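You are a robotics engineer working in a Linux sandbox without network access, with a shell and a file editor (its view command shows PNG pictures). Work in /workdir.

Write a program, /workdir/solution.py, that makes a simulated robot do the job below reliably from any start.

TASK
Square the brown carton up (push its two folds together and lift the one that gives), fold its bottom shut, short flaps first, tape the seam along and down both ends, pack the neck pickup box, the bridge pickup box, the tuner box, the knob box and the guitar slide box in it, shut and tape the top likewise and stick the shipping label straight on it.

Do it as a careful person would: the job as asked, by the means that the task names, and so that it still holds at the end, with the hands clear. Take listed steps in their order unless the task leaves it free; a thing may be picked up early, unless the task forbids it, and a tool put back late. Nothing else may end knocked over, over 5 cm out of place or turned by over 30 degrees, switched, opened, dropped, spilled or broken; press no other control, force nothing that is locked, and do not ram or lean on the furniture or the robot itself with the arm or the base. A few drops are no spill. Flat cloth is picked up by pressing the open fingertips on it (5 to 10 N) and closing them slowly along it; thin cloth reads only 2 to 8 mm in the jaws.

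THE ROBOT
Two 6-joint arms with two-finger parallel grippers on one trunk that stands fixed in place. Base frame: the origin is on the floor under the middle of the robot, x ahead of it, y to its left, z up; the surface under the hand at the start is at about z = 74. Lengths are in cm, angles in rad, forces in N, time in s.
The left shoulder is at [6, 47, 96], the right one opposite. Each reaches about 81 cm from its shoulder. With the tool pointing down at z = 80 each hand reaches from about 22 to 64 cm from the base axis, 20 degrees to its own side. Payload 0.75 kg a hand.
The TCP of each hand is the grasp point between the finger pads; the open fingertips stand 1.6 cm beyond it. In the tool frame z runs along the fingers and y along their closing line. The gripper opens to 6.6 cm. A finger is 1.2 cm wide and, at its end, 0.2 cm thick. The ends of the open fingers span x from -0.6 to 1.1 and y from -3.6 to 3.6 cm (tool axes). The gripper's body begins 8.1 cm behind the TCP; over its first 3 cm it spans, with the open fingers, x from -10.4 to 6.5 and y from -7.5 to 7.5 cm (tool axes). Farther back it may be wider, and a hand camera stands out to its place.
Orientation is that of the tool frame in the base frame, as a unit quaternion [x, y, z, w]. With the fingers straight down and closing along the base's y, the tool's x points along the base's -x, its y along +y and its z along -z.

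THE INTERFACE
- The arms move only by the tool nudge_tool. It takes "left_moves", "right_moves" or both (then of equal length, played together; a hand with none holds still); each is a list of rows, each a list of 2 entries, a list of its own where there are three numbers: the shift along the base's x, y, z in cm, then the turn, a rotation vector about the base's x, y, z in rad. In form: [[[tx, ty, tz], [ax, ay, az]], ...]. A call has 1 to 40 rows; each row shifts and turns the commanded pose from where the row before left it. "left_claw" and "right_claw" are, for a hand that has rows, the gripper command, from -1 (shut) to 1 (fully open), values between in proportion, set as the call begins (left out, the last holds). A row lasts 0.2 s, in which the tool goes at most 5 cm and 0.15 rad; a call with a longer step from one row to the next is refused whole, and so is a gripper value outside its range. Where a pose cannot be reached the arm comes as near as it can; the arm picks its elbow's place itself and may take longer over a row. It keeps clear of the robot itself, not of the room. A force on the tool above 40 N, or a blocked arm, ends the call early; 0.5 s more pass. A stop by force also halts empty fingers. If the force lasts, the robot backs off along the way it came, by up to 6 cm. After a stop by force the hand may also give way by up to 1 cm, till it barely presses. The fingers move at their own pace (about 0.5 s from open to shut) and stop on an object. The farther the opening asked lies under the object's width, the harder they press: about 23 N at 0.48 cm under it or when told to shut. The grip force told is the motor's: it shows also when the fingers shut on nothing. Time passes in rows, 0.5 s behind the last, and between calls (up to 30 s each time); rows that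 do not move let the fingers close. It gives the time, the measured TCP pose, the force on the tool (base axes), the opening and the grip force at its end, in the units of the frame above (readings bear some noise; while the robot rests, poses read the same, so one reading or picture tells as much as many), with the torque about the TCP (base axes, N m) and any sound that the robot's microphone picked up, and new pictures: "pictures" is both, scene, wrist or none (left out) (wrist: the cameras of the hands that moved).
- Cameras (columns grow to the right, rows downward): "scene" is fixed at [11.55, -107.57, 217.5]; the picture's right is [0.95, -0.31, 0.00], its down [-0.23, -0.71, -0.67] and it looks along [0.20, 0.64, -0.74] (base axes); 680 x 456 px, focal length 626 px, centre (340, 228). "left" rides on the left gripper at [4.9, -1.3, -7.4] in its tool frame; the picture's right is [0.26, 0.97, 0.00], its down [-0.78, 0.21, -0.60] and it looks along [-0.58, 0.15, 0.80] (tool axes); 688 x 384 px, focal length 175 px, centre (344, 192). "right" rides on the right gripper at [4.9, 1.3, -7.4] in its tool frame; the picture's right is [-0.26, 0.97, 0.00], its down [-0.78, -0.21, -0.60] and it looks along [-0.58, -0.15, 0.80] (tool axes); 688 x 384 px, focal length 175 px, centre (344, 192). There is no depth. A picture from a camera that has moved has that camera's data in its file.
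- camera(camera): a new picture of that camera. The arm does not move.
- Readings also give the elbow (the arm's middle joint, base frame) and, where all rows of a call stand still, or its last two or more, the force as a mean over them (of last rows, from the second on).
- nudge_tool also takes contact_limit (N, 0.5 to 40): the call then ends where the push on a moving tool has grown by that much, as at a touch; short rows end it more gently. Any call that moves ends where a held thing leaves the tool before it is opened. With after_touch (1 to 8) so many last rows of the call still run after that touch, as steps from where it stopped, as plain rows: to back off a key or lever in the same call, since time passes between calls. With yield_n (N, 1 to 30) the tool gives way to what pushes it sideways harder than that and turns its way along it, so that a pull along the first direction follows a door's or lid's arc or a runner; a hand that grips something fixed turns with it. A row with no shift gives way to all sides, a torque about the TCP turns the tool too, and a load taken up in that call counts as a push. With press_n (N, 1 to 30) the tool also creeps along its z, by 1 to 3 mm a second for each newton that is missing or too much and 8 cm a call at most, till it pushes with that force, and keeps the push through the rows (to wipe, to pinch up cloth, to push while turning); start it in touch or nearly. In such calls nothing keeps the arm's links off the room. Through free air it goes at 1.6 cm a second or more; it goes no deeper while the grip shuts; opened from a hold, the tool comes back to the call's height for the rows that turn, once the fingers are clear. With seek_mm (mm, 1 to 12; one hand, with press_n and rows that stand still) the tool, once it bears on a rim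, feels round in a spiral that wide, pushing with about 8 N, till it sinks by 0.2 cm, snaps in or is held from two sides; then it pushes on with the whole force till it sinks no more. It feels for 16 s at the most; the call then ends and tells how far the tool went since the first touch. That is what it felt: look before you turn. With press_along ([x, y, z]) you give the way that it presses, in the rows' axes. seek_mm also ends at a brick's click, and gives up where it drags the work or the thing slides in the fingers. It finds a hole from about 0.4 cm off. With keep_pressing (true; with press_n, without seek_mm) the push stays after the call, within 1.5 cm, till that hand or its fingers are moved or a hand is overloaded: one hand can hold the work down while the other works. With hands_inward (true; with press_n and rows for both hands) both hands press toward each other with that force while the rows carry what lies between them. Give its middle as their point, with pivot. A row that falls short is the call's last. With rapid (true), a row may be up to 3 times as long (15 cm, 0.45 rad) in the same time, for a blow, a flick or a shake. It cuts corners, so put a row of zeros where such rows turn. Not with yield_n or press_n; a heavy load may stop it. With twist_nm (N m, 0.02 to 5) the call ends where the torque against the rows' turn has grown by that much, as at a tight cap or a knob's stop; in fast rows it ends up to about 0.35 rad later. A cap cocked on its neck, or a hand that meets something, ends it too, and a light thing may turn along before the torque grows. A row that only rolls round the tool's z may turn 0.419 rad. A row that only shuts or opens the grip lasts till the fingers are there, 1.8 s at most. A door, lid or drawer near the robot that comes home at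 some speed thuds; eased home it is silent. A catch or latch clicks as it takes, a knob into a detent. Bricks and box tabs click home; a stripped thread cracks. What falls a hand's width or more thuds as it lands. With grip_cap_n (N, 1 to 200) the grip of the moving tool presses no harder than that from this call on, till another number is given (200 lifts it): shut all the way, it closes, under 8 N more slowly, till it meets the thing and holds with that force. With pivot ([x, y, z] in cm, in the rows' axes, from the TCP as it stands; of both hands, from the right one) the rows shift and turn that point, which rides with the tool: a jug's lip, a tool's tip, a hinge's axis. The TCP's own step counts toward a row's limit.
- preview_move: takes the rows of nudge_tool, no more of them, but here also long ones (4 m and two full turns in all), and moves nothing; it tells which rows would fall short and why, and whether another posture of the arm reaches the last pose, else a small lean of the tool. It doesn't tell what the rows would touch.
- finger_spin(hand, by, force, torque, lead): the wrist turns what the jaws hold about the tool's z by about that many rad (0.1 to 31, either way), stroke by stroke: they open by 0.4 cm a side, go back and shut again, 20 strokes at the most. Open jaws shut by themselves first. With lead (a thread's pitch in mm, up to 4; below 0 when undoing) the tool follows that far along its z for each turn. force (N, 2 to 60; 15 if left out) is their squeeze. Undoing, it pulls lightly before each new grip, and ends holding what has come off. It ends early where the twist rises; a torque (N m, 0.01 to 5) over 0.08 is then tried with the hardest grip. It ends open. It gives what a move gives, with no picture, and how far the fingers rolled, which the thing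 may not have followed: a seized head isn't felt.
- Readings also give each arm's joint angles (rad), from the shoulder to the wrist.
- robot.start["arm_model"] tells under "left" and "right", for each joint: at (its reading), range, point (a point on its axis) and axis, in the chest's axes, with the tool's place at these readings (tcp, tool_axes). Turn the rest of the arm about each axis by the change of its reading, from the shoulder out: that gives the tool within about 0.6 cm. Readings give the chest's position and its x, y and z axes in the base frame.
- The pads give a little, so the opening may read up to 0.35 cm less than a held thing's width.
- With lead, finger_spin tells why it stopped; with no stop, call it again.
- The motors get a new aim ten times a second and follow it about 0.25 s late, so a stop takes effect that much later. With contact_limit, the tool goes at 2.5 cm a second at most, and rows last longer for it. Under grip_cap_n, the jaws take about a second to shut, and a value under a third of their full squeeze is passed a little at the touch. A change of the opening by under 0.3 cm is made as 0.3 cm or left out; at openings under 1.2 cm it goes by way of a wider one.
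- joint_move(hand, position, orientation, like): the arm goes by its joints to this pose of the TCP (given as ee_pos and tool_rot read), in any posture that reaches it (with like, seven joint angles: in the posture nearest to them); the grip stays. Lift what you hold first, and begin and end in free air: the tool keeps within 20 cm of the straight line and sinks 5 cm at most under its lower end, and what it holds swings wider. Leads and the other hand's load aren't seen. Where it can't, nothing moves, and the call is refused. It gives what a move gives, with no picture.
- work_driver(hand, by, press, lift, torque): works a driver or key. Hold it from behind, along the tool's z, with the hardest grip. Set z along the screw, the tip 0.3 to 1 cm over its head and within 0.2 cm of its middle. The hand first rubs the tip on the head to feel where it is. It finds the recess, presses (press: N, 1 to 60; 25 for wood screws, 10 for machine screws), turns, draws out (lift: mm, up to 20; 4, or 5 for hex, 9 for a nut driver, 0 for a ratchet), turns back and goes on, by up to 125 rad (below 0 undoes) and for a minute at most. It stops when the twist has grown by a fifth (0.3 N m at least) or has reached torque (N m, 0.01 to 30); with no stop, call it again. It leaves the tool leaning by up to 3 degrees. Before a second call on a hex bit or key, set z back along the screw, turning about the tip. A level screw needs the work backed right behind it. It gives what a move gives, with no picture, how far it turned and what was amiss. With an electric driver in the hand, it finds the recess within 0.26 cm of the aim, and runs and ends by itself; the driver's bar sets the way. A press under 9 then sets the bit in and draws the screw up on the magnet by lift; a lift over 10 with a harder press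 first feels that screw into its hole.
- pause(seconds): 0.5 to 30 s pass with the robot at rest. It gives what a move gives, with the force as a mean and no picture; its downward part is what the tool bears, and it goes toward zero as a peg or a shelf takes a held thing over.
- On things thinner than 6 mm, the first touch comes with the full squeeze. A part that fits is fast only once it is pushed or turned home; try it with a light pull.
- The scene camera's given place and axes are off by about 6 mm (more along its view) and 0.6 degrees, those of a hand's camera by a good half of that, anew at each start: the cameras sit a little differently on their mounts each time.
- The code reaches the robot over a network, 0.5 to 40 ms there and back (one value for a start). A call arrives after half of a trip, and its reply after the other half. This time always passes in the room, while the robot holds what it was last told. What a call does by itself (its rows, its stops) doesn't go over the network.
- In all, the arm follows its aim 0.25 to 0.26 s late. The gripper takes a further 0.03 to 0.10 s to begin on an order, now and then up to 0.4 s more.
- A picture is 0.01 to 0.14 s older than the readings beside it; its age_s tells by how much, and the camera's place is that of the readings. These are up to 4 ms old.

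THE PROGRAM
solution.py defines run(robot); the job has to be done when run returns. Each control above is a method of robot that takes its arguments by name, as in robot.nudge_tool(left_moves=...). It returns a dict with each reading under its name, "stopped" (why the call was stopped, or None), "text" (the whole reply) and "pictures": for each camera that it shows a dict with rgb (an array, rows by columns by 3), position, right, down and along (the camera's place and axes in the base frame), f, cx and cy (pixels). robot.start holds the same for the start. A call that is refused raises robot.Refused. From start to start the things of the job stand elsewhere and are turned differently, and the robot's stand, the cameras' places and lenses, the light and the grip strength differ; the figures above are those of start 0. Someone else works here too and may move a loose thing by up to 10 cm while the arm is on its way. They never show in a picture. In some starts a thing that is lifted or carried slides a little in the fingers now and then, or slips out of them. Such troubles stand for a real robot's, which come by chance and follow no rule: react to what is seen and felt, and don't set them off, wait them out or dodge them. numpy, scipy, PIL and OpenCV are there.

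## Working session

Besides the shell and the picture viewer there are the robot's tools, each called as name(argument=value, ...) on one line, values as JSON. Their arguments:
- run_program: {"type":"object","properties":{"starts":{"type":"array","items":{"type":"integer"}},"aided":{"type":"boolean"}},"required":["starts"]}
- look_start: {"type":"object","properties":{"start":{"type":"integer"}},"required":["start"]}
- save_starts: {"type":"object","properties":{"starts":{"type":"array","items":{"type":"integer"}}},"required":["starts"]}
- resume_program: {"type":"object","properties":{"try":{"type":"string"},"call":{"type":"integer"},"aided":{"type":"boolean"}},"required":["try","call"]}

Start 0 reads:
time_s: 0.0
left_ee_pos: [35.12, 31.8, 106.15]
left_tool_rot: [0.002, 1.0, 0.002, -0.006]
left_wrist_force: [1.2, 0.4, -0.8]
left_ft_torque: [0.02, 0.05, 0.0]
left_grip_width: 6.59
left_finger_force: 0.1
left_joint angles: [0.48, -0.093, 0.0, 1.674, 0.002, 1.574, 0.476]
left_elbow: [8.81, 45.51, 126.39]
right_ee_pos: [35.21, -1.78, 98.11]
right_tool_rot: [-0.003, 1.0, -0.008, -0.005]
right_wrist_force: [-0.1, -0.4, -1.1]
right_ft_torque: [0.01, 0.0, -0.02]
right_grip_width: 6.59
right_finger_force: 0.1
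right_joint angles: [0.997, 0.73, 0.0, 0.719, 0.0, 1.712, 0.991]
right_elbow: [19.29, -26.52, 114.42]
chest position: [0.01, 0.0, 96.0]
chest axes: [[1.0, 0.0, 0.0], [0.0, 1.0, 0.0], [0.0, 0.0, 1.0]]
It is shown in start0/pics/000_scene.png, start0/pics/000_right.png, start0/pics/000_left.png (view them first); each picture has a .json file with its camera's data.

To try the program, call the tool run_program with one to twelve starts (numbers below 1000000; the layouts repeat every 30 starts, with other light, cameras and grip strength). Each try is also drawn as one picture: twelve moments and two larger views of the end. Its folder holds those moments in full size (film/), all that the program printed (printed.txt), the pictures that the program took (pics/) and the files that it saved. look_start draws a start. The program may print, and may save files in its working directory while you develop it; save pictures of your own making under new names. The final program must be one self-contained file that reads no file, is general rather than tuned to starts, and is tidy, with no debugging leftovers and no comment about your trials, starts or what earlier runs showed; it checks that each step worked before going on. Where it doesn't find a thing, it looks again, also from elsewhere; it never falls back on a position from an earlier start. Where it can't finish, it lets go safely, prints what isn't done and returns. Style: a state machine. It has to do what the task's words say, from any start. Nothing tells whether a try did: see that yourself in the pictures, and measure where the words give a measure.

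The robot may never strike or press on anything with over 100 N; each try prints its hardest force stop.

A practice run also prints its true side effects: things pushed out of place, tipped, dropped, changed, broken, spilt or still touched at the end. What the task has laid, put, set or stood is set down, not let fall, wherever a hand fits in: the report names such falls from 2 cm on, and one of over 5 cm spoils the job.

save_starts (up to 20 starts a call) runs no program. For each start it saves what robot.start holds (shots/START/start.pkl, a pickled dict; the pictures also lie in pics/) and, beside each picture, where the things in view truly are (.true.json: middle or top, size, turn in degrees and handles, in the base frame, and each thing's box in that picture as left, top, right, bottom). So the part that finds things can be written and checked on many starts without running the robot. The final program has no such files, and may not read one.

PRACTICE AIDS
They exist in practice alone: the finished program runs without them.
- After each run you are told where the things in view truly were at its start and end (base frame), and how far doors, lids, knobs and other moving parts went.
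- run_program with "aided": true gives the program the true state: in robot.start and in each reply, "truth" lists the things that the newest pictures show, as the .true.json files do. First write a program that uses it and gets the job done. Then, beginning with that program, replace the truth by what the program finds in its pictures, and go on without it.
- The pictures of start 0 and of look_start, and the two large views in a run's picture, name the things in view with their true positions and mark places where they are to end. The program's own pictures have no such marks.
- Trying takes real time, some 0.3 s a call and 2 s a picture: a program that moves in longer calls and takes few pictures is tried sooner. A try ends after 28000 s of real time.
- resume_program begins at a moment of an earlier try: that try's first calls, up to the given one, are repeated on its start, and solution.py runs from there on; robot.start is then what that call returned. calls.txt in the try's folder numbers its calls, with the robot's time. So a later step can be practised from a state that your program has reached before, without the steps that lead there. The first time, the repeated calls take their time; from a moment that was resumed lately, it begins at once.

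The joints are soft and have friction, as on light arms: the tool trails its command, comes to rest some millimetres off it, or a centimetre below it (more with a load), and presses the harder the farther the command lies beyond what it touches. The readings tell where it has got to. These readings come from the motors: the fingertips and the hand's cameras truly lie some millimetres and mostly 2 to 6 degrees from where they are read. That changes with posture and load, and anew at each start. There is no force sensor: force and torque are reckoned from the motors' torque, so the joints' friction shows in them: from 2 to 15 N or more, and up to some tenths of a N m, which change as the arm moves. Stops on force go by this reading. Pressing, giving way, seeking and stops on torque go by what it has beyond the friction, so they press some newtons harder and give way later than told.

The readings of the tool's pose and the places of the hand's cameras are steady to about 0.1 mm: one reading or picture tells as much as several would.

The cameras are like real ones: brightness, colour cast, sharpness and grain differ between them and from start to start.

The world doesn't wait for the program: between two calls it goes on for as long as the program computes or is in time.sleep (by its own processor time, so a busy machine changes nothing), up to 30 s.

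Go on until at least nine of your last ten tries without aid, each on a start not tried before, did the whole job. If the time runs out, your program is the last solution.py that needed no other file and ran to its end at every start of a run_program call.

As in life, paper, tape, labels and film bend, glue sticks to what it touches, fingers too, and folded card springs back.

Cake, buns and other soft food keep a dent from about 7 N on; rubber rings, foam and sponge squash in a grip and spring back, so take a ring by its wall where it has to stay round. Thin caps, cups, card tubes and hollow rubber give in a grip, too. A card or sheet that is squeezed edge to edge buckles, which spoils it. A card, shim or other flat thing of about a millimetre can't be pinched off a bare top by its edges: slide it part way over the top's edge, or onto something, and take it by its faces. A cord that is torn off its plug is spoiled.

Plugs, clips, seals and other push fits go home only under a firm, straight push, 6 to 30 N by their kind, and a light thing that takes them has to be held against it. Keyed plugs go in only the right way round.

```bash
cd /workdir; ls -laR . | head -50; cat start0/pics/*.json; nproc; free -g; python3 --version
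```

```text
.:
total 16
drwxr-xr-x  4 agent agent 4096 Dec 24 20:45 .
drwxr-xr-x 22 root  root  4096 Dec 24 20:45 ..
drwxr-xr-x  2 agent agent 4096 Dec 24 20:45 pics
drwxr-xr-x  3 agent agent 4096 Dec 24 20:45 start0

./pics:
total 8
drwxr-xr-x 2 agent agent 4096 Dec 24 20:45 .
drwxr-xr-x 4 agent agent 4096 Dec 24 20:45 ..

./start0:
total 12
drwxr-xr-x 3 agent agent 4096 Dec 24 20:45 .
drwxr-xr-x 4 agent agent 4096 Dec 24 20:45 ..
drwxr-xr-x 2 agent agent 4096 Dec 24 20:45 pics

./start0/pics:
total 1168
drwxr-xr-x 2 agent agent   4096 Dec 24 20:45 .
drwxr-xr-x 3 agent agent   4096 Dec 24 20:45 ..
-rw-r--r-- 1 agent agent    194 Jan  1  1970 000_left.json
-rw-r--r-- 1 agent agent 389882 Jan  1  1970 000_left.png
-rw-r--r-- 1 agent agent    197 Jan  1  1970 000_right.json
-rw-r--r-- 1 agent agent 354534 Jan  1  1970 000_right.png
-rw-r--r-- 1 agent agent    196 Jan  1  1970 000_scene.json
-rw-r--r-- 1 agent agent 423758 Jan  1  1970 000_scene.png
{"position": [30.41, 30.46, 113.69], "right": [-0.2522, 0.9677, 0.0055], "down": [0.784, 0.201, 0.5873], "along": [0.5671, 0.1524, -0.8094], "f": 175.4, "cx": 344.0, "cy": 192.0, "age_s": 0.033}{"position": [30.46, -0.45, 105.61], "right": [0.2525, 0.9674, -0.019], "down": [0.7825, -0.1926, 0.5921], "along": [0.5692, -0.1644, -0.8057], "f": 175.4, "cx": 344.0, "cy": 192.0, "age_s": 0.055}{"position": [11.55, -107.57, 217.5], "right": [0.9522, -0.3056, 0.0], "down": [-0.227, -0.7071, -0.6696], "along": [0.2046, 0.6376, -0.7427], "f": 626.4, "cx": 340.0, "cy": 228.0, "age_s": 0.079}2
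               total        used        free      shared  buff/cache   available
Mem:               3           0           3           0           0           3
Swap:              0           0           0
Python 3.13.15
```

View /workdir/start0/pics/000_scene.png

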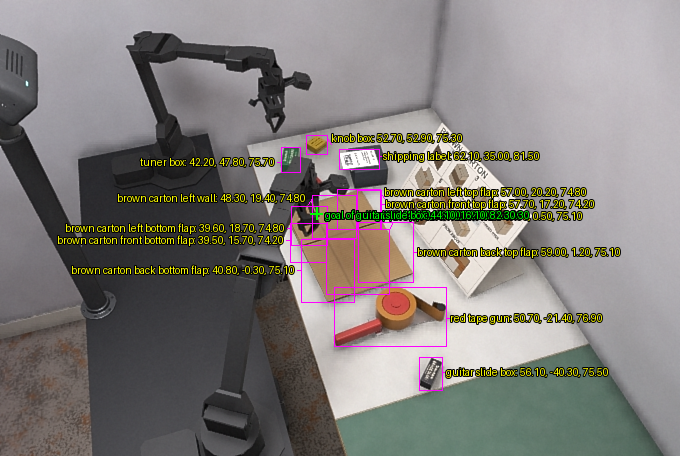

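View /workdir/start0/pics/000_right.png

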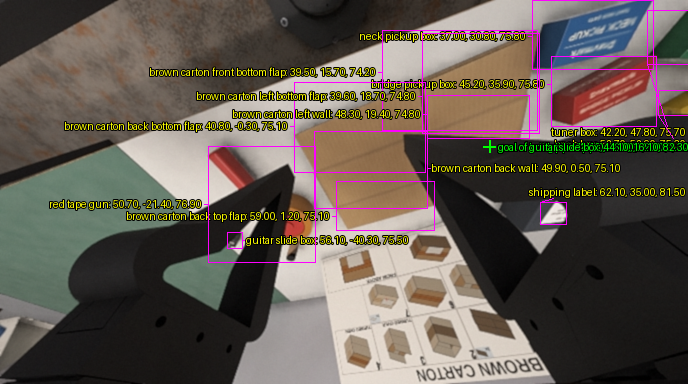

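View /workdir/start0/pics/000_left.png

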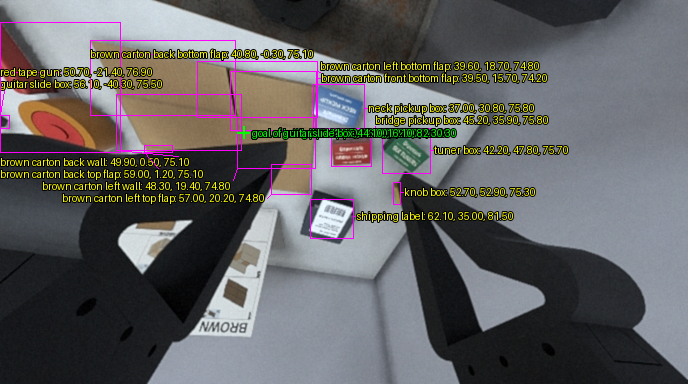

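save_starts(starts=[0,1,2,3,4,5,6,7,8,9,10,11,12,13,14,15,16,17,18,19])

```text
shots/0: start.pkl, pics/000_scene.true.json, pics/000_right.true.json, pics/000_left.true.json
shots/1: start.pkl, pics/000_scene.true.json, pics/000_right.true.json, pics/000_left.true.json
shots/2: start.pkl, pics/000_scene.true.json, pics/000_right.true.json, pics/000_left.true.json
shots/3: start.pkl, pics/000_scene.true.json, pics/000_right.true.json, pics/000_left.true.json
shots/4: start.pkl, pics/000_scene.true.json, pics/000_right.true.json, pics/000_left.true.json
shots/5: start.pkl, pics/000_scene.true.json, pics/000_right.true.json, pics/000_left.true.json
shots/6: start.pkl, pics/000_scene.true.json, pics/000_right.true.json, pics/000_left.true.json
shots/7: start.pkl, pics/000_scene.true.json, pics/000_right.true.json, pics/000_left.true.json
shots/8: start.pkl, pics/000_scene.true.json, pics/000_right.true.json, pics/000_left.true.json
shots/9: start.pkl, pics/000_scene.true.json, pics/000_right.true.json, pics/000_left.true.json
shots/10: start.pkl, pics/000_scene.true.json, pics/000_right.true.json, pics/000_left.true.json
shots/11: start.pkl, pics/000_scene.true.json, pics/000_right.true.json, pics/000_left.true.json
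shots/12: start.pkl, pics/000_scene.true.json, pics/000_right.true.json, pics/000_left.true.json
shots/13: start.pkl, pics/000_scene.true.json, pics/000_right.true.json, pics/000_left.true.json
shots/14: start.pkl, pics/000_scene.true.json, pics/000_right.true.json, pics/000_left.true.json
shots/15: start.pkl, pics/000_scene.true.json, pics/000_right.true.json, pics/000_left.true.json
shots/16: start.pkl, pics/000_scene.true.json, pics/000_right.true.json, pics/000_left.true.json
shots/17: start.pkl, pics/000_scene.true.json, pics/000_right.true.json, pics/000_left.true.json
shots/18: start.pkl, pics/000_scene.true.json, pics/000_right.true.json, pics/000_left.true.json
shots/19: start.pkl, pics/000_scene.true.json, pics/000_right.true.json, pics/000_left.true.json
```

save_starts(starts=[20,21,22,23,24,25,26,27,28,29])

```text
shots/20: start.pkl, pics/000_scene.true.json, pics/000_right.true.json, pics/000_left.true.json
shots/21: start.pkl, pics/000_scene.true.json, pics/000_right.true.json, pics/000_left.true.json
shots/22: start.pkl, pics/000_scene.true.json, pics/000_right.true.json, pics/000_left.true.json
shots/23: start.pkl, pics/000_scene.true.json, pics/000_right.true.json, pics/000_left.true.json
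shots/24: start.pkl, pics/000_scene.true.json, pics/000_right.true.json, pics/000_left.true.json
shots/25: start.pkl, pics/000_scene.true.json, pics/000_right.true.json, pics/000_left.true.json
shots/26: start.pkl, pics/000_scene.true.json, pics/000_right.true.json, pics/000_left.true.json
shots/27: start.pkl, pics/000_scene.true.json, pics/000_right.true.json, pics/000_left.true.json
shots/28: start.pkl, pics/000_scene.true.json, pics/000_right.true.json, pics/000_left.true.json
shots/29: start.pkl, pics/000_scene.true.json, pics/000_right.true.json, pics/000_left.true.json
```

```bash
cd /workdir; ls -R shots/0; cat shots/0/pics/000_scene.true.json; python3 -c "
import pickle
d=pickle.load(open('shots/0/start.pkl','rb'))
for k,v in d.items():
    if k=='pictures':
        for c,p in v.items(): print(c,{a:(b if a!='rgb' else b.shape) for a,b in p.items()})
    else: print(k,':',v)
"; pip list 2>/dev/null
```

```text
shots/0:
pics
start.pkl

shots/0/pics:
000_left.json
000_left.png
000_left.true.json
000_right.json
000_right.png
000_right.true.json
000_scene.json
000_scene.png
000_scene.true.json
{"time_s": 0.0, "things": [{"name": "neck pickup box", "centre": [37.0, 30.8, 75.8], "size": [8.5, 5.0, 3.6], "yaw": -94.0, "tilt": 0, "foot_top_z": [74.0, 77.6]}, {"name": "brown carton inside", "top": [44.1, 16.1, 82.3], "size": [20.8, 14.8], "yaw": -85.0}, {"name": "bridge pickup box", "centre": [45.2, 35.9, 75.8], "size": [8.5, 5.0, 3.6], "yaw": 108.0, "tilt": 0, "foot_top_z": [74.0, 77.6]}, {"name": "tuner box", "centre": [42.2, 47.8, 75.7], "size": [9.0, 5.2, 3.4], "yaw": 68.0, "tilt": 0, "foot_top_z": [74.0, 77.4], "box": [281, 147, 300, 172]}, {"name": "knob box", "centre": [52.7, 52.9, 75.3], "size": [5.5, 5.0, 2.6], "yaw": -149.0, "tilt": 0, "foot_top_z": [74.0, 76.6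], "box": [306, 135, 327, 154]}, {"name": "guitar slide box", "centre": [56.1, -40.3, 75.5], "size": [7.2, 3.0, 3.0], "yaw": -136.0, "tilt": 0, "foot_top_z": [74.0, 77.0], "box": [419, 357, 442, 390]}, {"name": "shipping label", "centre": [62.1, 35.0, 81.5], "size": [7.6, 11.4, 0.0], "yaw": -97.0, "tilt": 0, "foot_top_z": [81.4, 81.6], "box": [339, 149, 379, 169]}, {"name": "brown carton back bottom flap", "centre": [40.8, -0.3, 75.1], "handles": [[37.9, -4.1, 75.1]], "moves": "turns", "axis": [0.08, -1.0, 0.0], "pivot": [44.9, 0.1, 75.1], "now": 0.0, "shut_open": [90.0, 0.0], "box": [301, 239, 354, 302]}, {"name": "brown carton back wall", "centre": [49.9, 0.5, 75.1], "moves": "turns", "axis": [-1.0, -0.08, 0.0], "pivot": [50.8, -10.5, 74.9], "now": 178.0, "shut_open": [90.0, 0.0], "box": [326, 229, 389, 294]}, {"name": "brown carton front bottom flap", "centre": [39.5, 15.7, 74.2], "handles": [[36.0, 19.0, 74.2]], "moves": "turns", "axis": [-0.08, 1.0, 0.0], "pivot": [43.5, 16.0, 74.2], "now": 0.0, "shut_open": [90.0, 0.0], "box": [290, 223, 326, 262]}, {"name": "brown carton left bottom flap", "centre": [39.6, 18.7, 74.8], "handles": [[36.6, 15.9, 74.9]], "moves": "turns", "axis": [0.08, -1.0, 0.03], "pivot": [43.7, 19.0, 74.8], "now": 0.0, "shut_open": [90.0, 0.0], "box": [291, 206, 327, 245]}, {"name": "brown carton back top flap", "centre": [59.0, 1.2, 75.1], "handles": [[62.2, 1.5, 75.1]], "moves": "turns", "axis": [-0.08, 1.0, 0.0], "pivot": [55.0, 0.9, 75.1], "now": 0.0, "shut_open": [90.0, 0.0], "box": [358, 222, 413, 282]}, {"name": "brown carton left wall", "centre": [48.3, 19.4, 74.8], "moves": "turns", "axis": [-1.0, -0.08, 0.0], "pivot": [49.0, 11.5, 74.9], "now": 2.0, "shut_open": [90.0, 0.0], "box": [312, 195, 356, 238]}, {"name": "red tape gun", "centre":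 [50.7, -21.4, 76.9], "size": [30.7, 12.5, 5.8], "yaw": 6.0, "tilt": 0, "foot_top_z": [74.0, 79.8], "handles": [[41.5, -24.1, 76.9]], "box": [334, 287, 446, 346]}, {"name": "brown carton front top flap", "centre": [57.7, 17.2, 74.2], "handles": [[60.9, 17.5, 74.2]], "moves": "turns", "axis": [0.08, -1.0, 0.0], "pivot": [53.6, 16.8, 74.2], "now": 0.0, "shut_open": [90.0, 0.0], "box": [357, 190, 381, 229]}, {"name": "brown carton left top flap", "centre": [57.0, 20.2, 74.8], "handles": [[60.3, 20.4, 74.8]], "moves": "turns", "axis": [-0.08, 1.0, -0.03], "pivot": [53.0, 19.8, 74.8], "now": 0.0, "shut_open": [90.0, 0.0], "box": [337, 189, 380, 229]}]}stopped : None
text : time_s: 0.0
left_ee_pos: [35.12, 31.8, 106.15]
left_tool_rot: [0.002, 1.0, 0.002, -0.006]
left_wrist_force: [1.2, 0.4, -0.8]
left_ft_torque: [0.02, 0.05, 0.0]
left_grip_width: 6.59
left_finger_force: 0.1
left_joint angles: [0.48, -0.093, 0.0, 1.674, 0.002, 1.574, 0.476]
left_elbow: [8.81, 45.51, 126.39]
right_ee_pos: [35.21, -1.78, 98.11]
right_tool_rot: [-0.003, 1.0, -0.008, -0.005]
right_wrist_force: [-0.1, -0.4, -1.1]
right_ft_torque: [0.01, 0.0, -0.02]
right_grip_width: 6.59
right_finger_force: 0.1
right_joint angles: [0.997, 0.73, 0.0, 0.719, 0.0, 1.712, 0.991]
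right_elbow: [19.29, -26.52, 114.42]
chest position: [0.01, 0.0, 96.0]
chest axes: [[1.0, 0.0, 0.0], [0.0, 1.0, 0.0], [0.0, 0.0, 1.0]]
time_s : 0.0
left_ee_pos : [35.12, 31.8, 106.15]
left_tool_rot : [0.002, 1.0, 0.002, -0.006]
left_wrist_force : [1.2, 0.4, -0.8]
left_ft_torque : [0.02, 0.05, 0.0]
left_grip_width : 6.59
left_finger_force : 0.1
left_joint angles : [0.48, -0.093, 0.0, 1.674, 0.002, 1.574, 0.476]
left_elbow : [8.81, 45.51, 126.39]
right_ee_pos : [35.21, -1.78, 98.11]
right_tool_rot : [-0.003, 1.0, -0.008, -0.005]
right_wrist_force : [-0.1, -0.4, -1.1]
right_ft_torque : [0.01, 0.0, -0.02]
right_grip_width : 6.59
right_finger_force : 0.1
right_joint angles : [0.997, 0.73, 0.0, 0.719, 0.0, 1.712, 0.991]
right_elbow : [19.29, -26.52, 114.42]
chest position : [0.01, 0.0, 96.0]
chest axes : [[1.0, 0.0, 0.0], [0.0, 1.0, 0.0], [0.0, 0.0, 1.0]]
scene {'position': array([  11.55, -107.57,  217.5 ]), 'right': array([ 0.9522, -0.3056,  0.    ]), 'down': array([-0.227 , -0.7071, -0.6696]), 'along': array([ 0.2046,  0.6376, -0.7427]), 'f': 626.4, 'cx': 340.0, 'cy': 228.0, 'age_s': 0.079, 'rgb': (456, 680, 3)}
right {'position': array([ 30.46,  -0.45, 105.61]), 'right': array([ 0.2525,  0.9674, -0.019 ]), 'down': array([ 0.7825, -0.1926,  0.5921]), 'along': array([ 0.5692, -0.1644, -0.8057]), 'f': 175.4, 'cx': 344.0, 'cy': 192.0, 'age_s': 0.055, 'rgb': (384, 688, 3)}
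left {'position': array([ 30.41,  30.46, 113.69]), 'right': array([-0.2522,  0.9677,  0.0055]), 'down': array([0.784 , 0.201 , 0.5873]), 'along': array([ 0.5671,  0.1524, -0.8094]), 'f': 175.4, 'cx': 344.0, 'cy': 192.0, 'age_s': 0.033, 'rgb': (384, 688, 3)}
arm_model : {'left': {'at': [0.47997, -0.09303, 0.0, 1.67429, 0.00227, 1.57394, 0.4763], 'range': [[-3.05433, 3.05433], [-1.81514, 1.22173], [0.0, 0.0], [0.03491, 3.10669], [-3.05433, 3.05433], [-1.8326, 2.19911], [-3.05433, 3.05433]], 'point': [[6.0, 47.0, -4.8], [6.0, 47.0, 0.0], [6.0, 47.0, 0.0], [8.79, 45.55, 30.42], [26.53, 36.31, 30.21], [35.4, 31.7, 30.11], [35.26, 31.74, 19.63]], 'axis': [[0.0, 0.0, -1.0], [0.4618, 0.887, 0.0], [0.0, 0.0, 0.0], [0.4618, 0.887, 0.0], [-0.887, 0.4617, 0.0105], [0.4617, 0.887, -0.0022], [0.0131, -0.0043, 0.9999]], 'slides': [False, False, False, False, False, False, False], 'tcp': [35.14, 31.78, 10.13], 'tool_axes': [[-0.9999, 0.0029, 0.0123], [0.0029, 1.0, 0.0043], [-0.0123, 0.0043, -0.9999]]}, 'right': {'at': [0.99728, 0.72867, 0.0, 0.71942, 0.0007, 1.71199, 0.99205], 'range': [[-3.05433, 3.05433], [-1.81514, 1.22173], [0.0, 0.0], [0.03491, 3.10669], [-3.05433, 3.05433], [-1.8326, 2.19911], [-3.05433, 3.05433]], 'point': [[6.0, -47.0, -4.8], [6.0, -47.0, 0.0], [6.0, -47.0, 0.0], [19.25, -26.49, 18.42], [30.02, -9.81, 20.86], [35.41, -1.48, 22.08], [35.29, -1.64, 11.61]], 'axis': [[0.0, 0.0, 1.0], [-0.84, 0.5426, 0.0], [0.0, 0.0, 0.0], [-0.84, 0.5426, 0.0], [0.5385, 0.8337, 0.1223], [-0.84, 0.5425, 0.0007], [-0.0107, -0.0152, -0.9998]], 'slides': [False, False, False, False, False, False, False], 'tcp': [35.2, -1.78, 2.11], 'tool_axes': [[-0.9999, -0.0044, 0.0099], [-0.0046, 0.9999, -0.0151], [-0.0099, -0.0152, -0.9998]]}}
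```

```bash
cd /workdir; python3 -m pip list 2>/dev/null; python3 -c "
import numpy, scipy, cv2, PIL; print(numpy.__version__, scipy.__version__, cv2.__version__, PIL.__version__)
try:
    import mujoco; print('mujoco')
except Exception as e: print(e)
try:
    import matplotlib; print('mpl')
except Exception as e: print(e)
"; which gcc g++ cc; cat shots/0/pics/000_left.true.json | python3 -m json.tool --compact | head -c 3000
python3 - <<'E'
from PIL import Image
for k in range(0,30,6):
    W=Image.new('RGB',(680*3,456*2))
    for i in range(6):
        W.paste(Image.open(f'/workdir/shots/{k+i}/pics/000_scene.png'),(680*(i%3),456*(i//3)))
    W.save(f'/workdir/pics/m{k}.png')
E
```

```text
2.3.5 1.16.1 4.12.0 12.3.0
mujoco
No module named 'matplotlib'
{"time_s":0.0,"things":[{"name":"neck pickup box","centre":[37.0,30.8,75.8],"size":[8.5,5.0,3.6],"yaw":-94.0,"tilt":0,"foot_top_z":[74.0,77.6],"box":[313,84,364,128]},{"name":"brown carton inside","top":[44.1,16.1,82.3],"size":[20.8,14.8],"yaw":-85.0},{"name":"bridge pickup box","centre":[45.2,35.9,75.8],"size":[8.5,5.0,3.6],"yaw":108.0,"tilt":0,"foot_top_z":[74.0,77.6],"box":[331,137,371,166]},{"name":"tuner box","centre":[42.2,47.8,75.7],"size":[9.0,5.2,3.4],"yaw":68.0,"tilt":0,"foot_top_z":[74.0,77.4],"box":[382,128,430,173]},{"name":"knob box","centre":[52.7,52.9,75.3],"size":[5.5,5.0,2.6],"yaw":-149.0,"tilt":0,"foot_top_z":[74.0,76.6],"box":[393,182,400,204]},{"name":"guitar slide box","centre":[56.1,-40.3,75.5],"size":[7.2,3.0,3.0],"yaw":-136.0,"tilt":0,"foot_top_z":[74.0,77.0],"box":[0,115,9,128]},{"name":"shipping label","centre":[62.1,35.0,81.5],"size":[7.6,11.4,0.0],"yaw":-97.0,"tilt":0,"foot_top_z":[81.4,81.6],"box":[310,199,353,238]},{"name":"brown carton back bottom flap","centre":[40.8,-0.3,75.1],"handles":[[37.9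,-4.1,75.1]],"moves":"turns","axis":[0.08,-1.0,0.0],"pivot":[44.9,0.1,75.1],"now":0.0,"shut_open":[90.0,0.0],"box":[90,40,235,115]},{"name":"brown carton back wall","centre":[49.9,0.5,75.1],"moves":"turns","axis":[-1.0,-0.08,0.0],"pivot":[50.8,-10.5,74.9],"now":178.0,"shut_open":[90.0,0.0],"box":[116,94,241,150]},{"name":"brown carton front bottom flap","centre":[39.5,15.7,74.2],"handles":[[36.0,19.0,74.2]],"moves":"turns","axis":[-0.08,1.0,0.0],"pivot":[43.5,16.0,74.2],"now":0.0,"shut_open":[90.0,0.0],"box":[197,61,317,117]},{"name":"brown carton left bottom flap","centre":[39.6,18.7,74.8],"handles":[[36.6,15.9,74.9]],"moves":"turns","axis":[0.08,-1.0,0.03],"pivot":[43.7,19.0,74.8],"now":0.0,"shut_open":[90.0,0.0],"box":[230,71,316,130]},{"name":"brown carton back top flap","centre":[59.0,1.2,75.1],"handles":[[62.2,1.5,75.1]],"moves":"turns","axis":[-0.08,1.0,0.0],"pivot":[55.0,0.9,75.1],"now":0.0,"shut_open":[90.0,0.0],"box":[144,145,172,152]},{"name":"brown carton left wall","centre":[48.3,19.4,74.8],"moves":"turns","axis":[-1.0,-0.08,0.0],"pivot":[49.0,11.5,74.9],"now":2.0,"shut_open":[90.0,0.0],"box":[237,117,315,168]},{"name":"red tape gun","centre":[50.7,-21.4,76.9],"size":[30.7,12.5,5.8],"yaw":6.0,"tilt":0,"foot_top_z":[74.0,79.8],"handles":[[41.5,-24.1,76.9]],"box":[0,22,120,152]},{"name":"brown carton front top flap","centre":[57.7,17.2,74.2],"handles":[[60.9,17.5,74.2]],"moves":"turns","axis":[0.08,-1.0,0.0],"pivot":[53.6,16.8,74.2],"now":0.0,"shut_open":[90.0,0.0]},{"name":"brown carton left top flap","centre":[57.0,20.2,74.8],"handles":[[60.3,20.4,74.8]],"moves":"turns","axis":[-0.08,1.0,-0.03],"pivot":[53.0,19.8,74.8],"now":0.0,"shut_open":[90.0,0.0],"box":[271,164,311,194]}]}which: no gcc in (/usr/local/sbin:/usr/local/bin:/usr/sbin:/usr/bin:/sbin:/bin)
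which: no g++ in (/usr/local/sbin:/usr/local/bin:/usr/sbin:/usr/bin:/sbin:/bin)
which: no cc in (/usr/local/sbin:/usr/local/bin:/usr/sbin:/usr/bin:/sbin:/bin)
```

View /workdir/pics/m0.png

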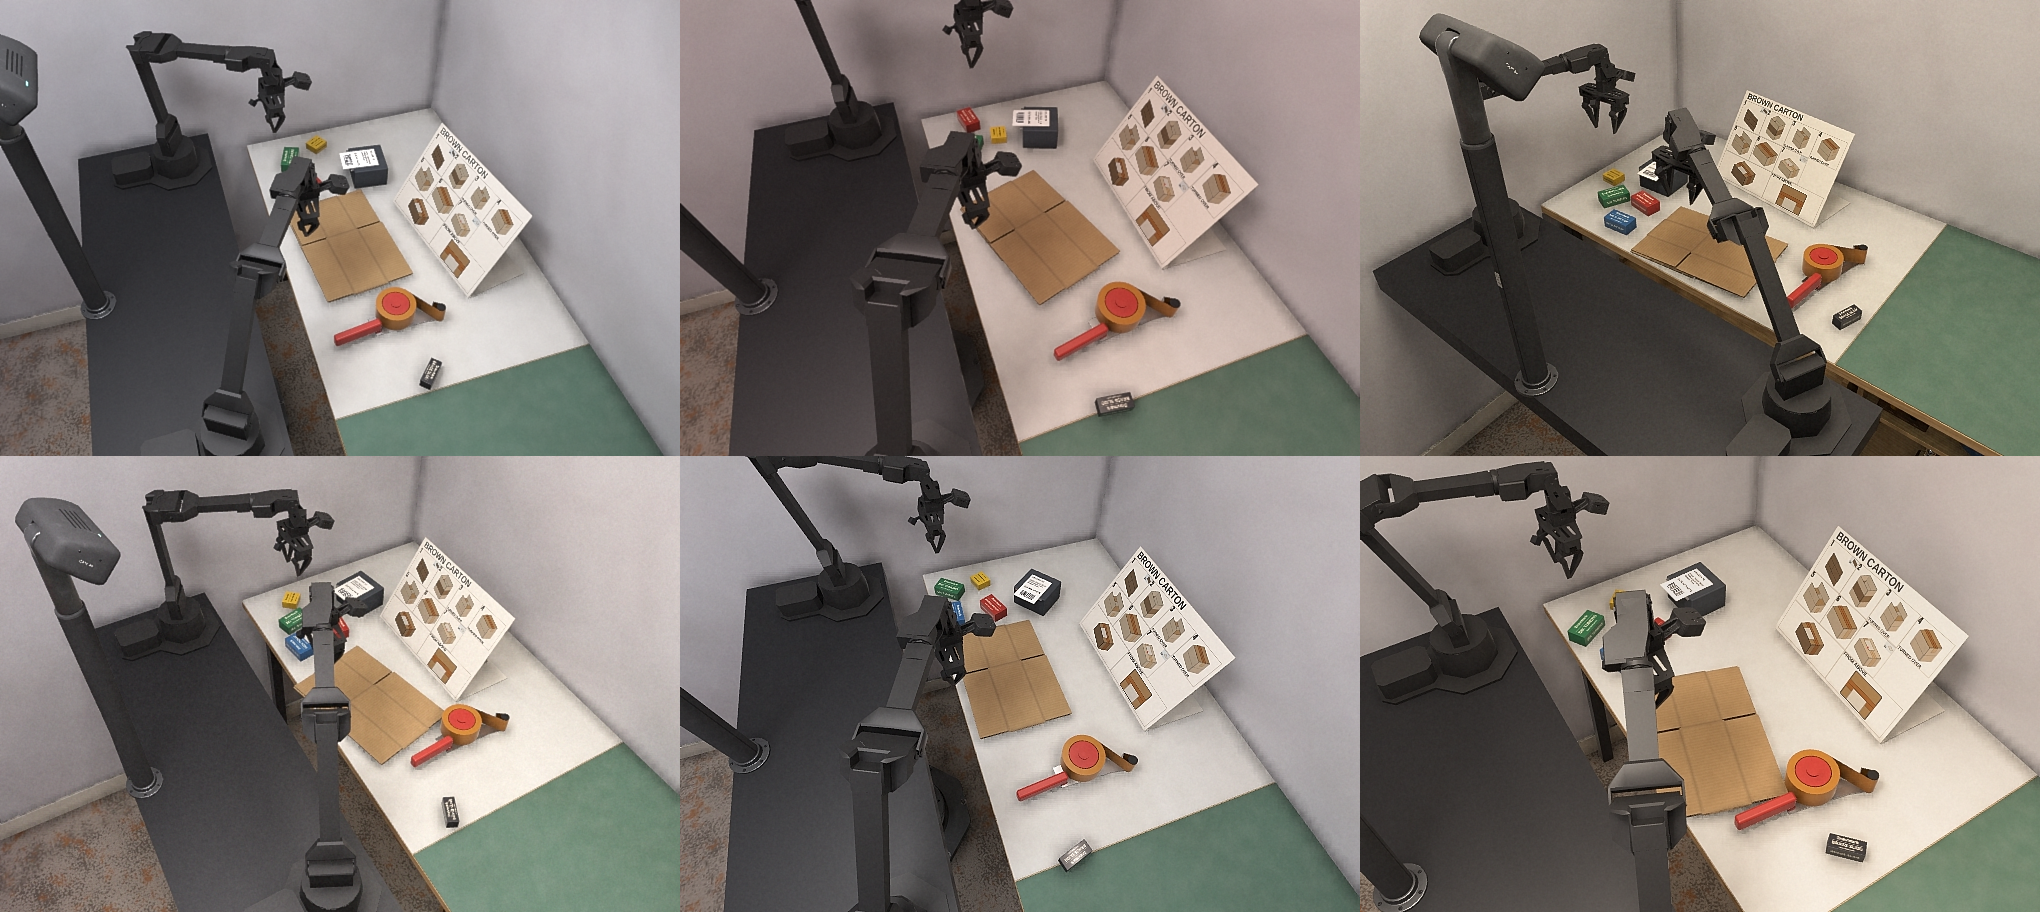

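```bash
cd /workdir; cat > tab.py <<'E'
import json,pickle,numpy as np
def things(s):
    T={}
    for c in ('scene','left','right'):
        for t in json.load(open(f'shots/{s}/pics/000_{c}.true.json'))['things']:
            T.setdefault(t['name'],t)
    return T
if __name__=='__main__':
    names=set()
    for s in range(30):
        T=things(s); names|=set(T)
    print(names)
    for n in ['brown carton inside','red tape gun','shipping label','neck pickup box','bridge pickup box','tuner box','knob box','guitar slide box']:
        print(n)
        for s in range(30):
            t=things(s).get(n)
            if t: print('  ',s,t.get('centre',t.get('top')),t['size'],t['yaw'],t.get('handles',''), end=';' if s%2==0 else '\n')
            else: print('  ',s,None)
E
python3 tab.py
```

```text
{'neck pickup box', 'brown carton', 'brown carton front top flap', 'brown carton back wall', 'brown carton inside', 'knob box', 'brown carton left wall', 'brown carton right bottom flap', 'brown carton back bottom flap', 'brown carton right top flap', 'shipping label', 'bridge pickup box', 'tuner box', 'brown carton back top flap', 'red tape gun', 'brown carton left top flap', 'guitar slide box', 'brown carton front bottom flap', 'brown carton right wall', 'label feeder', 'brown carton left bottom flap'}
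brown carton inside
   0 [44.1, 16.1, 82.3] [20.8, 14.8] -85.0 ;   1 [39.5, 10.1, 82.3] [20.8, 14.8] -73.0 
   2 [39.9, 12.6, 82.3] [20.8, 14.8] -84.0 ;   3 [38.8, 9.2, 82.3] [20.8, 14.8] -77.0 
   4 [41.3, 17.6, 82.3] [20.8, 14.8] -92.0 ;   5 [42.2, 14.9, 82.3] [20.8, 14.8] -108.0 
   6 None
   7 [44.3, 14.0, 82.3] [20.8, 14.8] -90.0 
   8 [28.6, 14.3, 82.3] [20.8, 14.8] -93.0 ;   9 [39.3, 14.0, 82.3] [20.8, 14.8] -90.0 
   10 [39.3, 14.0, 82.3] [20.8, 14.8] -90.0 ;   11 [44.3, 14.0, 82.3] [20.8, 14.8] -90.0 
   12 [48.0, 19.0, 82.3] [20.8, 14.8] -100.0 ;   13 [35.7, 10.6, 82.3] [20.8, 14.8] -68.0 
   14 [39.3, 19.0, 82.3] [20.8, 14.8] -90.0 ;   15 [38.9, 8.0, 82.3] [20.8, 14.8] -78.0 
   16 [34.2, 11.6, 82.3] [20.8, 14.8] -68.0 ;   17 [44.3, 14.0, 82.3] [20.8, 14.8] -90.0 
   18 [44.3, 13.8, 82.3] [20.8, 14.8] -82.0 ;   19 [39.9, 12.8, 82.3] [20.8, 14.8] -99.0 
   20 [39.3, 19.0, 82.3] [20.8, 14.8] -90.0 ;   21 [42.5, 12.4, 82.3] [20.8, 14.8] -77.0 
   22 [44.9, 19.8, 82.3] [20.8, 14.8] -108.0 ;   23 [43.1, 19.1, 82.3] [20.8, 14.8] -108.0 
   24 [46.4, 12.7, 82.3] [20.8, 14.8] -94.0 ;   25 [45.9, 10.5, 82.3] [20.8, 14.8] -88.0 
   26 [42.4, 14.3, 82.3] [20.8, 14.8] -81.0 ;   27 [49.3, 19.0, 82.3] [20.8, 14.8] -90.0 
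   28 [44.3, 16.4, 82.3] [20.8, 14.8] -103.0 ;   29 [44.3, 14.0, 82.3] [20.8, 14.8] -90.0 
red tape gun
   0 [50.7, -21.4, 76.9] [30.7, 12.5, 5.8] 6.0 [[41.5, -24.1, 76.9]];   1 None
   2 None
   3 None
   4 None
   5 [52.8, -16.4, 76.9] [30.7, 12.5, 5.8] -6.0 [[43.4, -17.2, 76.9]]
   6 [46.2, -14.3, 76.9] [30.7, 12.5, 5.8] 5.0 [[37.0, -16.8, 76.9]];   7 None
   8 None
   9 None
   10 [46.2, -24.3, 76.9] [30.7, 12.5, 5.8] 5.0 [[37.0, -26.8, 76.9]];   11 None
   12 [48.1, -16.8, 76.9] [30.7, 12.5, 5.8] 1.0 [[38.7, -18.7, 76.9]];   13 None
   14 None
   15 None
   16 None
   17 None
   18 [49.6, -19.4, 76.9] [30.7, 12.5, 5.8] 4.0 [[40.4, -21.7, 76.9]];   19 None
   20 [46.2, -19.3, 76.9] [30.7, 12.5, 5.8] 5.0 [[37.0, -21.8, 76.9]];   21 [49.0, -24.4, 76.9] [30.7, 12.5, 5.8] 7.0 [[39.9, -27.3, 76.9]]
   22 [57.3, -21.2, 76.9] [30.7, 12.5, 5.8] -4.0 [[47.9, -22.2, 76.9]];   23 [44.1, -19.9, 76.9] [30.7, 12.5, 5.8] 1.0 [[34.8, -21.8, 76.9]]
   24 [53.3, -22.0, 76.9] [30.7, 12.5, 5.8] -6.0 [[43.8, -22.7, 76.9]];   25 None
   26 [49.1, -21.7, 76.9] [30.7, 12.5, 5.8] 6.0 [[40.0, -24.4, 76.9]];   27 [56.2, -19.3, 76.9] [30.7, 12.5, 5.8] 5.0 [[47.0, -21.8, 76.9]]
   28 [46.4, -20.9, 76.9] [30.7, 12.5, 5.8] 21.0 [[38.3, -25.9, 76.9]];   29 None
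shipping label
   0 [62.1, 35.0, 81.5] [7.6, 11.4, 0.0] -97.0 ;   1 [57.5, 40.7, 81.5] [7.6, 11.4, 0.0] -111.0 
   2 [59.9, 37.9, 81.5] [7.6, 11.4, 0.0] -86.0 ;   3 [61.5, 40.8, 81.5] [7.6, 11.4, 0.0] -79.0 
   4 [62.4, 34.3, 81.5] [7.6, 11.4, 0.0] -52.0 ;   5 [62.7, 45.6, 81.5] [7.6, 11.4, 0.0] -87.0 
   6 [54.3, 48.0, 81.5] [7.6, 11.4, 0.0] -90.0 ;   7 [59.3, 38.0, 81.5] [7.6, 11.4, 0.0] -90.0 
   8 [51.9, 43.7, 81.5] [7.6, 11.4, 0.0] -75.0 ;   9 [54.3, 38.0, 81.5] [7.6, 11.4, 0.0] -90.0 
   10 [54.3, 38.0, 81.5] [7.6, 11.4, 0.0] -90.0 ;   11 [59.3, 38.0, 81.5] [7.6, 11.4, 0.0] -90.0 
   12 [63.1, 42.3, 81.5] [7.6, 11.4, 0.0] -94.0 ;   13 [55.0, 39.7, 81.5] [7.6, 11.4, 0.0] -83.0 
   14 [54.3, 43.0, 81.5] [7.6, 11.4, 0.0] -90.0 ;   15 [61.2, 36.5, 81.5] [7.6, 11.4, 0.0] -70.0 
   16 [48.8, 47.1, 81.5] [7.6, 11.4, 0.0] -105.0 ;   17 [59.3, 38.0, 81.5] [7.6, 11.4, 0.0] -90.0 
   18 [56.4, 36.4, 81.5] [7.6, 11.4, 0.0] -93.0 ;   19 [60.9, 38.6, 81.5] [7.6, 11.4, 0.0] -72.0 
   20 [54.3, 43.0, 81.5] [7.6, 11.4, 0.0] -90.0 ;   21 [60.8, 36.9, 81.5] [7.6, 11.4, 0.0] -104.0 
   22 [63.0, 36.4, 81.5] [7.6, 11.4, 0.0] -95.0 ;   23 [58.5, 41.7, 81.5] [7.6, 11.4, 0.0] -77.0 
   24 [62.5, 39.9, 81.5] [7.6, 11.4, 0.0] -119.0 ;   25 [62.6, 37.3, 81.5] [7.6, 11.4, 0.0] -105.0 
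   26 [58.7, 38.6, 81.5] [7.6, 11.4, 0.0] -88.0 ;   27 [64.3, 43.0, 81.5] [7.6, 11.4, 0.0] -90.0 
   28 [57.9, 39.5, 81.5] [7.6, 11.4, 0.0] -71.0 ;   29 [59.3, 38.0, 81.5] [7.6, 11.4, 0.0] -90.0 
neck pickup box
   0 [37.0, 30.8, 75.8] [8.5, 5.0, 3.6] -94.0 ;   1 [33.9, 31.4, 75.8] [8.5, 5.0, 3.6] 42.0 
   2 [37.2, 33.0, 75.8] [8.5, 5.0, 3.6] -85.0 ;   3 [36.5, 30.8, 75.8] [8.5, 5.0, 3.6] 98.0 
   4 [36.3, 36.4, 75.8] [8.5, 5.0, 3.6] -94.0 ;   5 [38.1, 36.4, 75.8] [8.5, 5.0, 3.6] -72.0 
   6 [37.1, 64.0, 75.8] [8.5, 5.0, 3.6] -155.0 ;   7 [34.3, 33.8, 75.8] [8.5, 5.0, 3.6] -113.0 
   8 [30.2, 41.0, 75.8] [8.5, 5.0, 3.6] -123.0 ;   9 [50.1, 52.0, 75.8] [8.5, 5.0, 3.6] -2.0 
   10 [29.9, 37.0, 75.8] [8.5, 5.0, 3.6] -114.0 ;   11 [35.7, 33.9, 75.8] [8.5, 5.0, 3.6] 57.0 
   12 [37.3, 36.0, 75.8] [8.5, 5.0, 3.6] 102.0 ;   13 [36.7, 33.6, 75.8] [8.5, 5.0, 3.6] 142.0 
   14 [31.8, 43.4, 75.8] [8.5, 5.0, 3.6] 170.0 ;   15 [34.9, 30.2, 75.8] [8.5, 5.0, 3.6] -80.0 
   16 [47.1, 32.4, 75.8] [8.5, 5.0, 3.6] -16.0 ;   17 [43.6, 42.7, 75.8] [8.5, 5.0, 3.6] 17.0 
   18 [31.6, 34.0, 75.8] [8.5, 5.0, 3.6] 65.0 ;   19 [47.7, 54.4, 75.8] [8.5, 5.0, 3.6] -116.0 
   20 [61.3, 25.1, 75.8] [8.5, 5.0, 3.6] 71.0 ;   21 [35.9, 32.4, 75.8] [8.5, 5.0, 3.6] 46.0 
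   22 [35.3, 33.2, 75.8] [8.5, 5.0, 3.6] 73.0 ;   23 [33.3, 46.9, 75.8] [8.5, 5.0, 3.6] -29.0 
   24 [59.1, 54.0, 75.8] [8.5, 5.0, 3.6] 3.0 ;   25 [36.7, 29.5, 75.8] [8.5, 5.0, 3.6] -73.0 
   26 [31.7, 31.1, 75.8] [8.5, 5.0, 3.6] -91.0 ;   27 [40.5, 34.8, 75.8] [8.5, 5.0, 3.6] 169.0 
   28 [31.5, 32.2, 75.8] [8.5, 5.0, 3.6] -100.0 ;   29 [36.8, 34.0, 75.8] [8.5, 5.0, 3.6] -90.0 
bridge pickup box
   0 [45.2, 35.9, 75.8] [8.5, 5.0, 3.6] 108.0 ;   1 [39.8, 53.3, 75.8] [8.5, 5.0, 3.6] -81.0 
   2 [49.2, 33.8, 75.8] [8.5, 5.0, 3.6] -99.0 ;   3 [51.2, 33.0, 75.8] [8.5, 5.0, 3.6] -96.0 
   4 [49.0, 35.6, 75.8] [8.5, 5.0, 3.6] -70.0 ;   5 [48.9, 39.0, 75.8] [8.5, 5.0, 3.6] 15.0 
   6 [42.1, 54.1, 75.8] [8.5, 5.0, 3.6] -170.0 ;   7 [49.5, 39.4, 75.8] [8.5, 5.0, 3.6] 130.0 
   8 [41.4, 40.6, 75.8] [8.5, 5.0, 3.6] -59.0 ;   9 [35.5, 34.9, 75.8] [8.5, 5.0, 3.6] 162.0 
   10 [61.4, 14.9, 75.8] [8.5, 5.0, 3.6] -90.0 ;   11 [45.3, 34.0, 75.8] [8.5, 5.0, 3.6] -90.0 
   12 [48.6, 43.7, 75.8] [8.5, 5.0, 3.6] -38.0 ;   13 [64.9, 24.3, 75.8] [8.5, 5.0, 3.6] -85.0 
   14 [44.5, 40.9, 75.8] [8.5, 5.0, 3.6] 154.0 ;   15 [45.3, 34.0, 75.8] [8.5, 5.0, 3.6] -90.0 
   16 [64.8, 9.1, 75.8] [8.5, 5.0, 3.6] -76.0 ;   17 [49.1, 30.2, 75.8] [8.5, 5.0, 3.6] 143.0 
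   18 [41.6, 34.0, 75.8] [8.5, 5.0, 3.6] 115.0 ;   19 [38.2, 45.2, 75.8] [8.5, 5.0, 3.6] 81.0 
   20 [41.0, 36.4, 75.8] [8.5, 5.0, 3.6] -109.0 ;   21 [48.8, 32.2, 75.8] [8.5, 5.0, 3.6] 4.0 
   22 [44.6, 37.5, 75.8] [8.5, 5.0, 3.6] -81.0 ;   23 [44.3, 38.8, 75.8] [8.5, 5.0, 3.6] 120.0 
   24 [37.3, 31.1, 75.8] [8.5, 5.0, 3.6] 59.0 ;   25 [47.0, 39.6, 75.8] [8.5, 5.0, 3.6] -171.0 
   26 [47.6, 33.4, 75.8] [8.5, 5.0, 3.6] 175.0 ;   27 [42.3, 53.6, 75.8] [8.5, 5.0, 3.6] -56.0 
   28 [40.2, 34.6, 75.8] [8.5, 5.0, 3.6] 110.0 ;   29 [67.3, 27.5, 75.8] [8.5, 5.0, 3.6] 180.0 
tuner box
   0 [42.2, 47.8, 75.7] [9.0, 5.2, 3.4] 68.0 ;   1 [36.8, 42.4, 75.7] [9.0, 5.2, 3.4] -30.0 
   2 [45.9, 44.4, 75.7] [9.0, 5.2, 3.4] 156.0 ;   3 [40.3, 42.0, 75.7] [9.0, 5.2, 3.4] 13.0 
   4 [37.3, 49.0, 75.7] [9.0, 5.2, 3.4] -41.0 ;   5 [35.6, 50.1, 75.7] [9.0, 5.2, 3.4] 31.0 
   6 [29.5, 49.9, 75.7] [9.0, 5.2, 3.4] 92.0 ;   7 [37.9, 51.3, 75.7] [9.0, 5.2, 3.4] 65.0 
   8 [31.4, 54.5, 75.7] [9.0, 5.2, 3.4] 59.0 ;   9 [28.7, 44.9, 75.7] [9.0, 5.2, 3.4] 91.0 
   10 [39.9, 54.3, 75.7] [9.0, 5.2, 3.4] 133.0 ;   11 [40.6, 47.0, 75.7] [9.0, 5.2, 3.4] -9.0 
   12 [47.7, 57.3, 75.7] [9.0, 5.2, 3.4] 120.0 ;   13 [44.2, 49.3, 75.7] [9.0, 5.2, 3.4] -145.0 
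   14 [30.4, 53.4, 75.7] [9.0, 5.2, 3.4] -125.0 ;   15 [53.3, 53.9, 75.7] [9.0, 5.2, 3.4] 165.0 
   16 [36.2, 52.9, 75.7] [9.0, 5.2, 3.4] 89.0 ;   17 [33.8, 45.6, 75.7] [9.0, 5.2, 3.4] -81.0 
   18 [49.7, 49.3, 75.7] [9.0, 5.2, 3.4] 25.0 ;   19 [48.7, 40.1, 75.7] [9.0, 5.2, 3.4] 6.0 
   20 [43.0, 59.7, 75.7] [9.0, 5.2, 3.4] 71.0 ;   21 [37.7, 47.4, 75.7] [9.0, 5.2, 3.4] 53.0 
   22 [37.0, 49.8, 75.7] [9.0, 5.2, 3.4] 170.0 ;   23 [36.7, 57.3, 75.7] [9.0, 5.2, 3.4] -30.0 
   24 [36.9, 50.1, 75.7] [9.0, 5.2, 3.4] 100.0 ;   25 [38.5, 50.7, 75.7] [9.0, 5.2, 3.4] 107.0 
   26 [41.3, 44.6, 75.7] [9.0, 5.2, 3.4] -63.0 ;   27 [55.9, 59.8, 75.7] [9.0, 5.2, 3.4] 168.0 
   28 [31.8, 51.5, 75.7] [9.0, 5.2, 3.4] 102.0 ;   29 [38.9, 50.2, 75.7] [9.0, 5.2, 3.4] -179.0 
knob box
   0 [52.7, 52.9, 75.3] [5.5, 5.0, 2.6] -149.0 ;   1 [47.3, 43.5, 75.3] [5.5, 5.0, 2.6] 78.0 
   2 [54.4, 52.9, 75.3] [5.5, 5.0, 2.6] 88.0 ;   3 [44.1, 52.0, 75.3] [5.5, 5.0, 2.6] 49.0 
   4 [48.6, 50.3, 75.3] [5.5, 5.0, 2.6] 107.0 ;   5 [48.1, 55.2, 75.3] [5.5, 5.0, 2.6] 46.0 
   6 [47.5, 62.1, 75.3] [5.5, 5.0, 2.6] 158.0 ;   7 [52.6, 52.6, 75.3] [5.5, 5.0, 2.6] -135.0 
   8 [42.5, 60.3, 75.3] [5.5, 5.0, 2.6] 175.0 ;   9 [61.7, 25.6, 75.3] [5.5, 5.0, 2.6] -106.0 
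   10 [29.7, 52.6, 75.3] [5.5, 5.0, 2.6] 87.0 ;   11 [39.4, 54.5, 75.3] [5.5, 5.0, 2.6] 178.0 
   12 [58.5, 57.6, 75.3] [5.5, 5.0, 2.6] 130.0 ;   13 [31.8, 54.3, 75.3] [5.5, 5.0, 2.6] -176.0 
   14 [60.1, 31.7, 75.3] [5.5, 5.0, 2.6] -90.0 ;   15 [47.7, 44.8, 75.3] [5.5, 5.0, 2.6] -101.0 
   16 [63.1, 32.9, 75.3] [5.5, 5.0, 2.6] -141.0 ;   17 [57.1, 50.9, 75.3] [5.5, 5.0, 2.6] 168.0 
   18 [31.2, 49.7, 75.3] [5.5, 5.0, 2.6] -127.0 ;   19 [65.9, 23.2, 75.3] [5.5, 5.0, 2.6] 102.0 
   20 [35.0, 47.9, 75.3] [5.5, 5.0, 2.6] 54.0 ;   21 [59.7, 52.2, 75.3] [5.5, 5.0, 2.6] -66.0 
   22 [50.5, 53.4, 75.3] [5.5, 5.0, 2.6] -148.0 ;   23 [61.6, 56.6, 75.3] [5.5, 5.0, 2.6] -115.0 
   24 [46.6, 39.1, 75.3] [5.5, 5.0, 2.6] -12.0 ;   25 [56.3, 52.8, 75.3] [5.5, 5.0, 2.6] 23.0 
   26 [31.1, 51.5, 75.3] [5.5, 5.0, 2.6] 153.0 ;   27 [55.4, 38.9, 75.3] [5.5, 5.0, 2.6] -163.0 
   28 [45.6, 46.9, 75.3] [5.5, 5.0, 2.6] -143.0 ;   29 [51.9, 53.0, 75.3] [5.5, 5.0, 2.6] -15.0 
guitar slide box
   0 [56.1, -40.3, 75.5] [7.2, 3.0, 3.0] -136.0 ;   1 [45.6, -43.9, 75.5] [7.2, 3.0, 3.0] 171.0 
   2 [44.0, -39.6, 75.5] [7.2, 3.0, 3.0] -19.0 ;   3 [44.0, -39.5, 75.5] [7.2, 3.0, 3.0] 65.0 
   4 [44.2, -43.6, 75.5] [7.2, 3.0, 3.0] -165.0 ;   5 [53.3, -31.3, 75.5] [7.2, 3.0, 3.0] -47.0 
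   6 [41.9, -28.6, 75.5] [7.2, 3.0, 3.0] 86.0 ;   7 [56.0, -43.1, 75.5] [7.2, 3.0, 3.0] 74.0 
   8 [43.1, -33.6, 75.5] [7.2, 3.0, 3.0] -19.0 ;   9 [45.7, -43.9, 75.5] [7.2, 3.0, 3.0] 77.0 
   10 [43.3, -41.9, 75.5] [7.2, 3.0, 3.0] -77.0 ;   11 [52.8, -38.6, 75.5] [7.2, 3.0, 3.0] 140.0 
   12 [57.4, -33.6, 75.5] [7.2, 3.0, 3.0] -144.0 ;   13 [62.1, -40.9, 75.5] [7.2, 3.0, 3.0] 134.0 
   14 [35.6, -31.2, 75.5] [7.2, 3.0, 3.0] -26.0 ;   15 [57.9, -41.3, 75.5] [7.2, 3.0, 3.0] 153.0 
   16 [51.8, -40.8, 75.5] [7.2, 3.0, 3.0] 28.0 ;   17 [45.1, -36.7, 75.5] [7.2, 3.0, 3.0] -4.0 
   18 [34.6, -42.4, 75.5] [7.2, 3.0, 3.0] 142.0 ;   19 [55.4, -41.5, 75.5] [7.2, 3.0, 3.0] 161.0 
   20 [44.0, -37.3, 75.5] [7.2, 3.0, 3.0] -134.0 ;   21 [60.7, -40.1, 75.5] [7.2, 3.0, 3.0] 145.0 
   22 [48.9, -36.6, 75.5] [7.2, 3.0, 3.0] 1.0 ;   23 [40.6, -31.4, 75.5] [7.2, 3.0, 3.0] -155.0 
   24 [52.2, -35.2, 75.5] [7.2, 3.0, 3.0] -175.0 ;   25 [51.6, -41.8, 75.5] [7.2, 3.0, 3.0] 127.0 
   26 [54.3, -37.8, 75.5] [7.2, 3.0, 3.0] 116.0 ;   27 [55.8, -34.4, 75.5] [7.2, 3.0, 3.0] -177.0 
   28 [32.2, -37.7, 75.5] [7.2, 3.0, 3.0] -5.0 ;   29 [53.2, -39.3, 75.5] [7.2, 3.0, 3.0] -28.0 
```

look_start(start=2)

```text
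time_s: 0.0
left_ee_pos: [38.18, 35.76, 107.23]
left_tool_rot: [0.0, 1.0, 0.001, -0.007]
left_wrist_force: [-0.2, 0.7, -0.3]
left_ft_torque: [0.0, -0.05, -0.03]
left_grip_width: 6.6
left_finger_force: 0.1
left_joint angles: [0.335, -0.052, 0.0, 1.593, 0.003, 1.614, 0.333]
left_elbow: [10.11, 45.6, 126.28]
right_ee_pos: [28.81, 1.29, 103.73]
right_tool_rot: [-0.002, 1.0, -0.008, -0.003]
right_wrist_force: [-0.4, 0.6, -0.3]
right_ft_torque: [-0.04, 0.03, 0.04]
right_grip_width: 6.6
right_finger_force: 0.0
right_joint angles: [1.129, 0.833, 0.0, 0.328, 0.0, 1.997, 1.124]
right_elbow: [17.22, -23.31, 111.8]
chest position: [0.0, -0.01, 96.02]
chest axes: [[1.0, 0.0, 0.0], [0.0, 1.0, 0.0], [0.0, 0.0, 1.0]]
pictures: runs/003_start2/pics/000_scene.png, runs/003_start2/pics/000_right.png, runs/003_start2/pics/000_left.png
```

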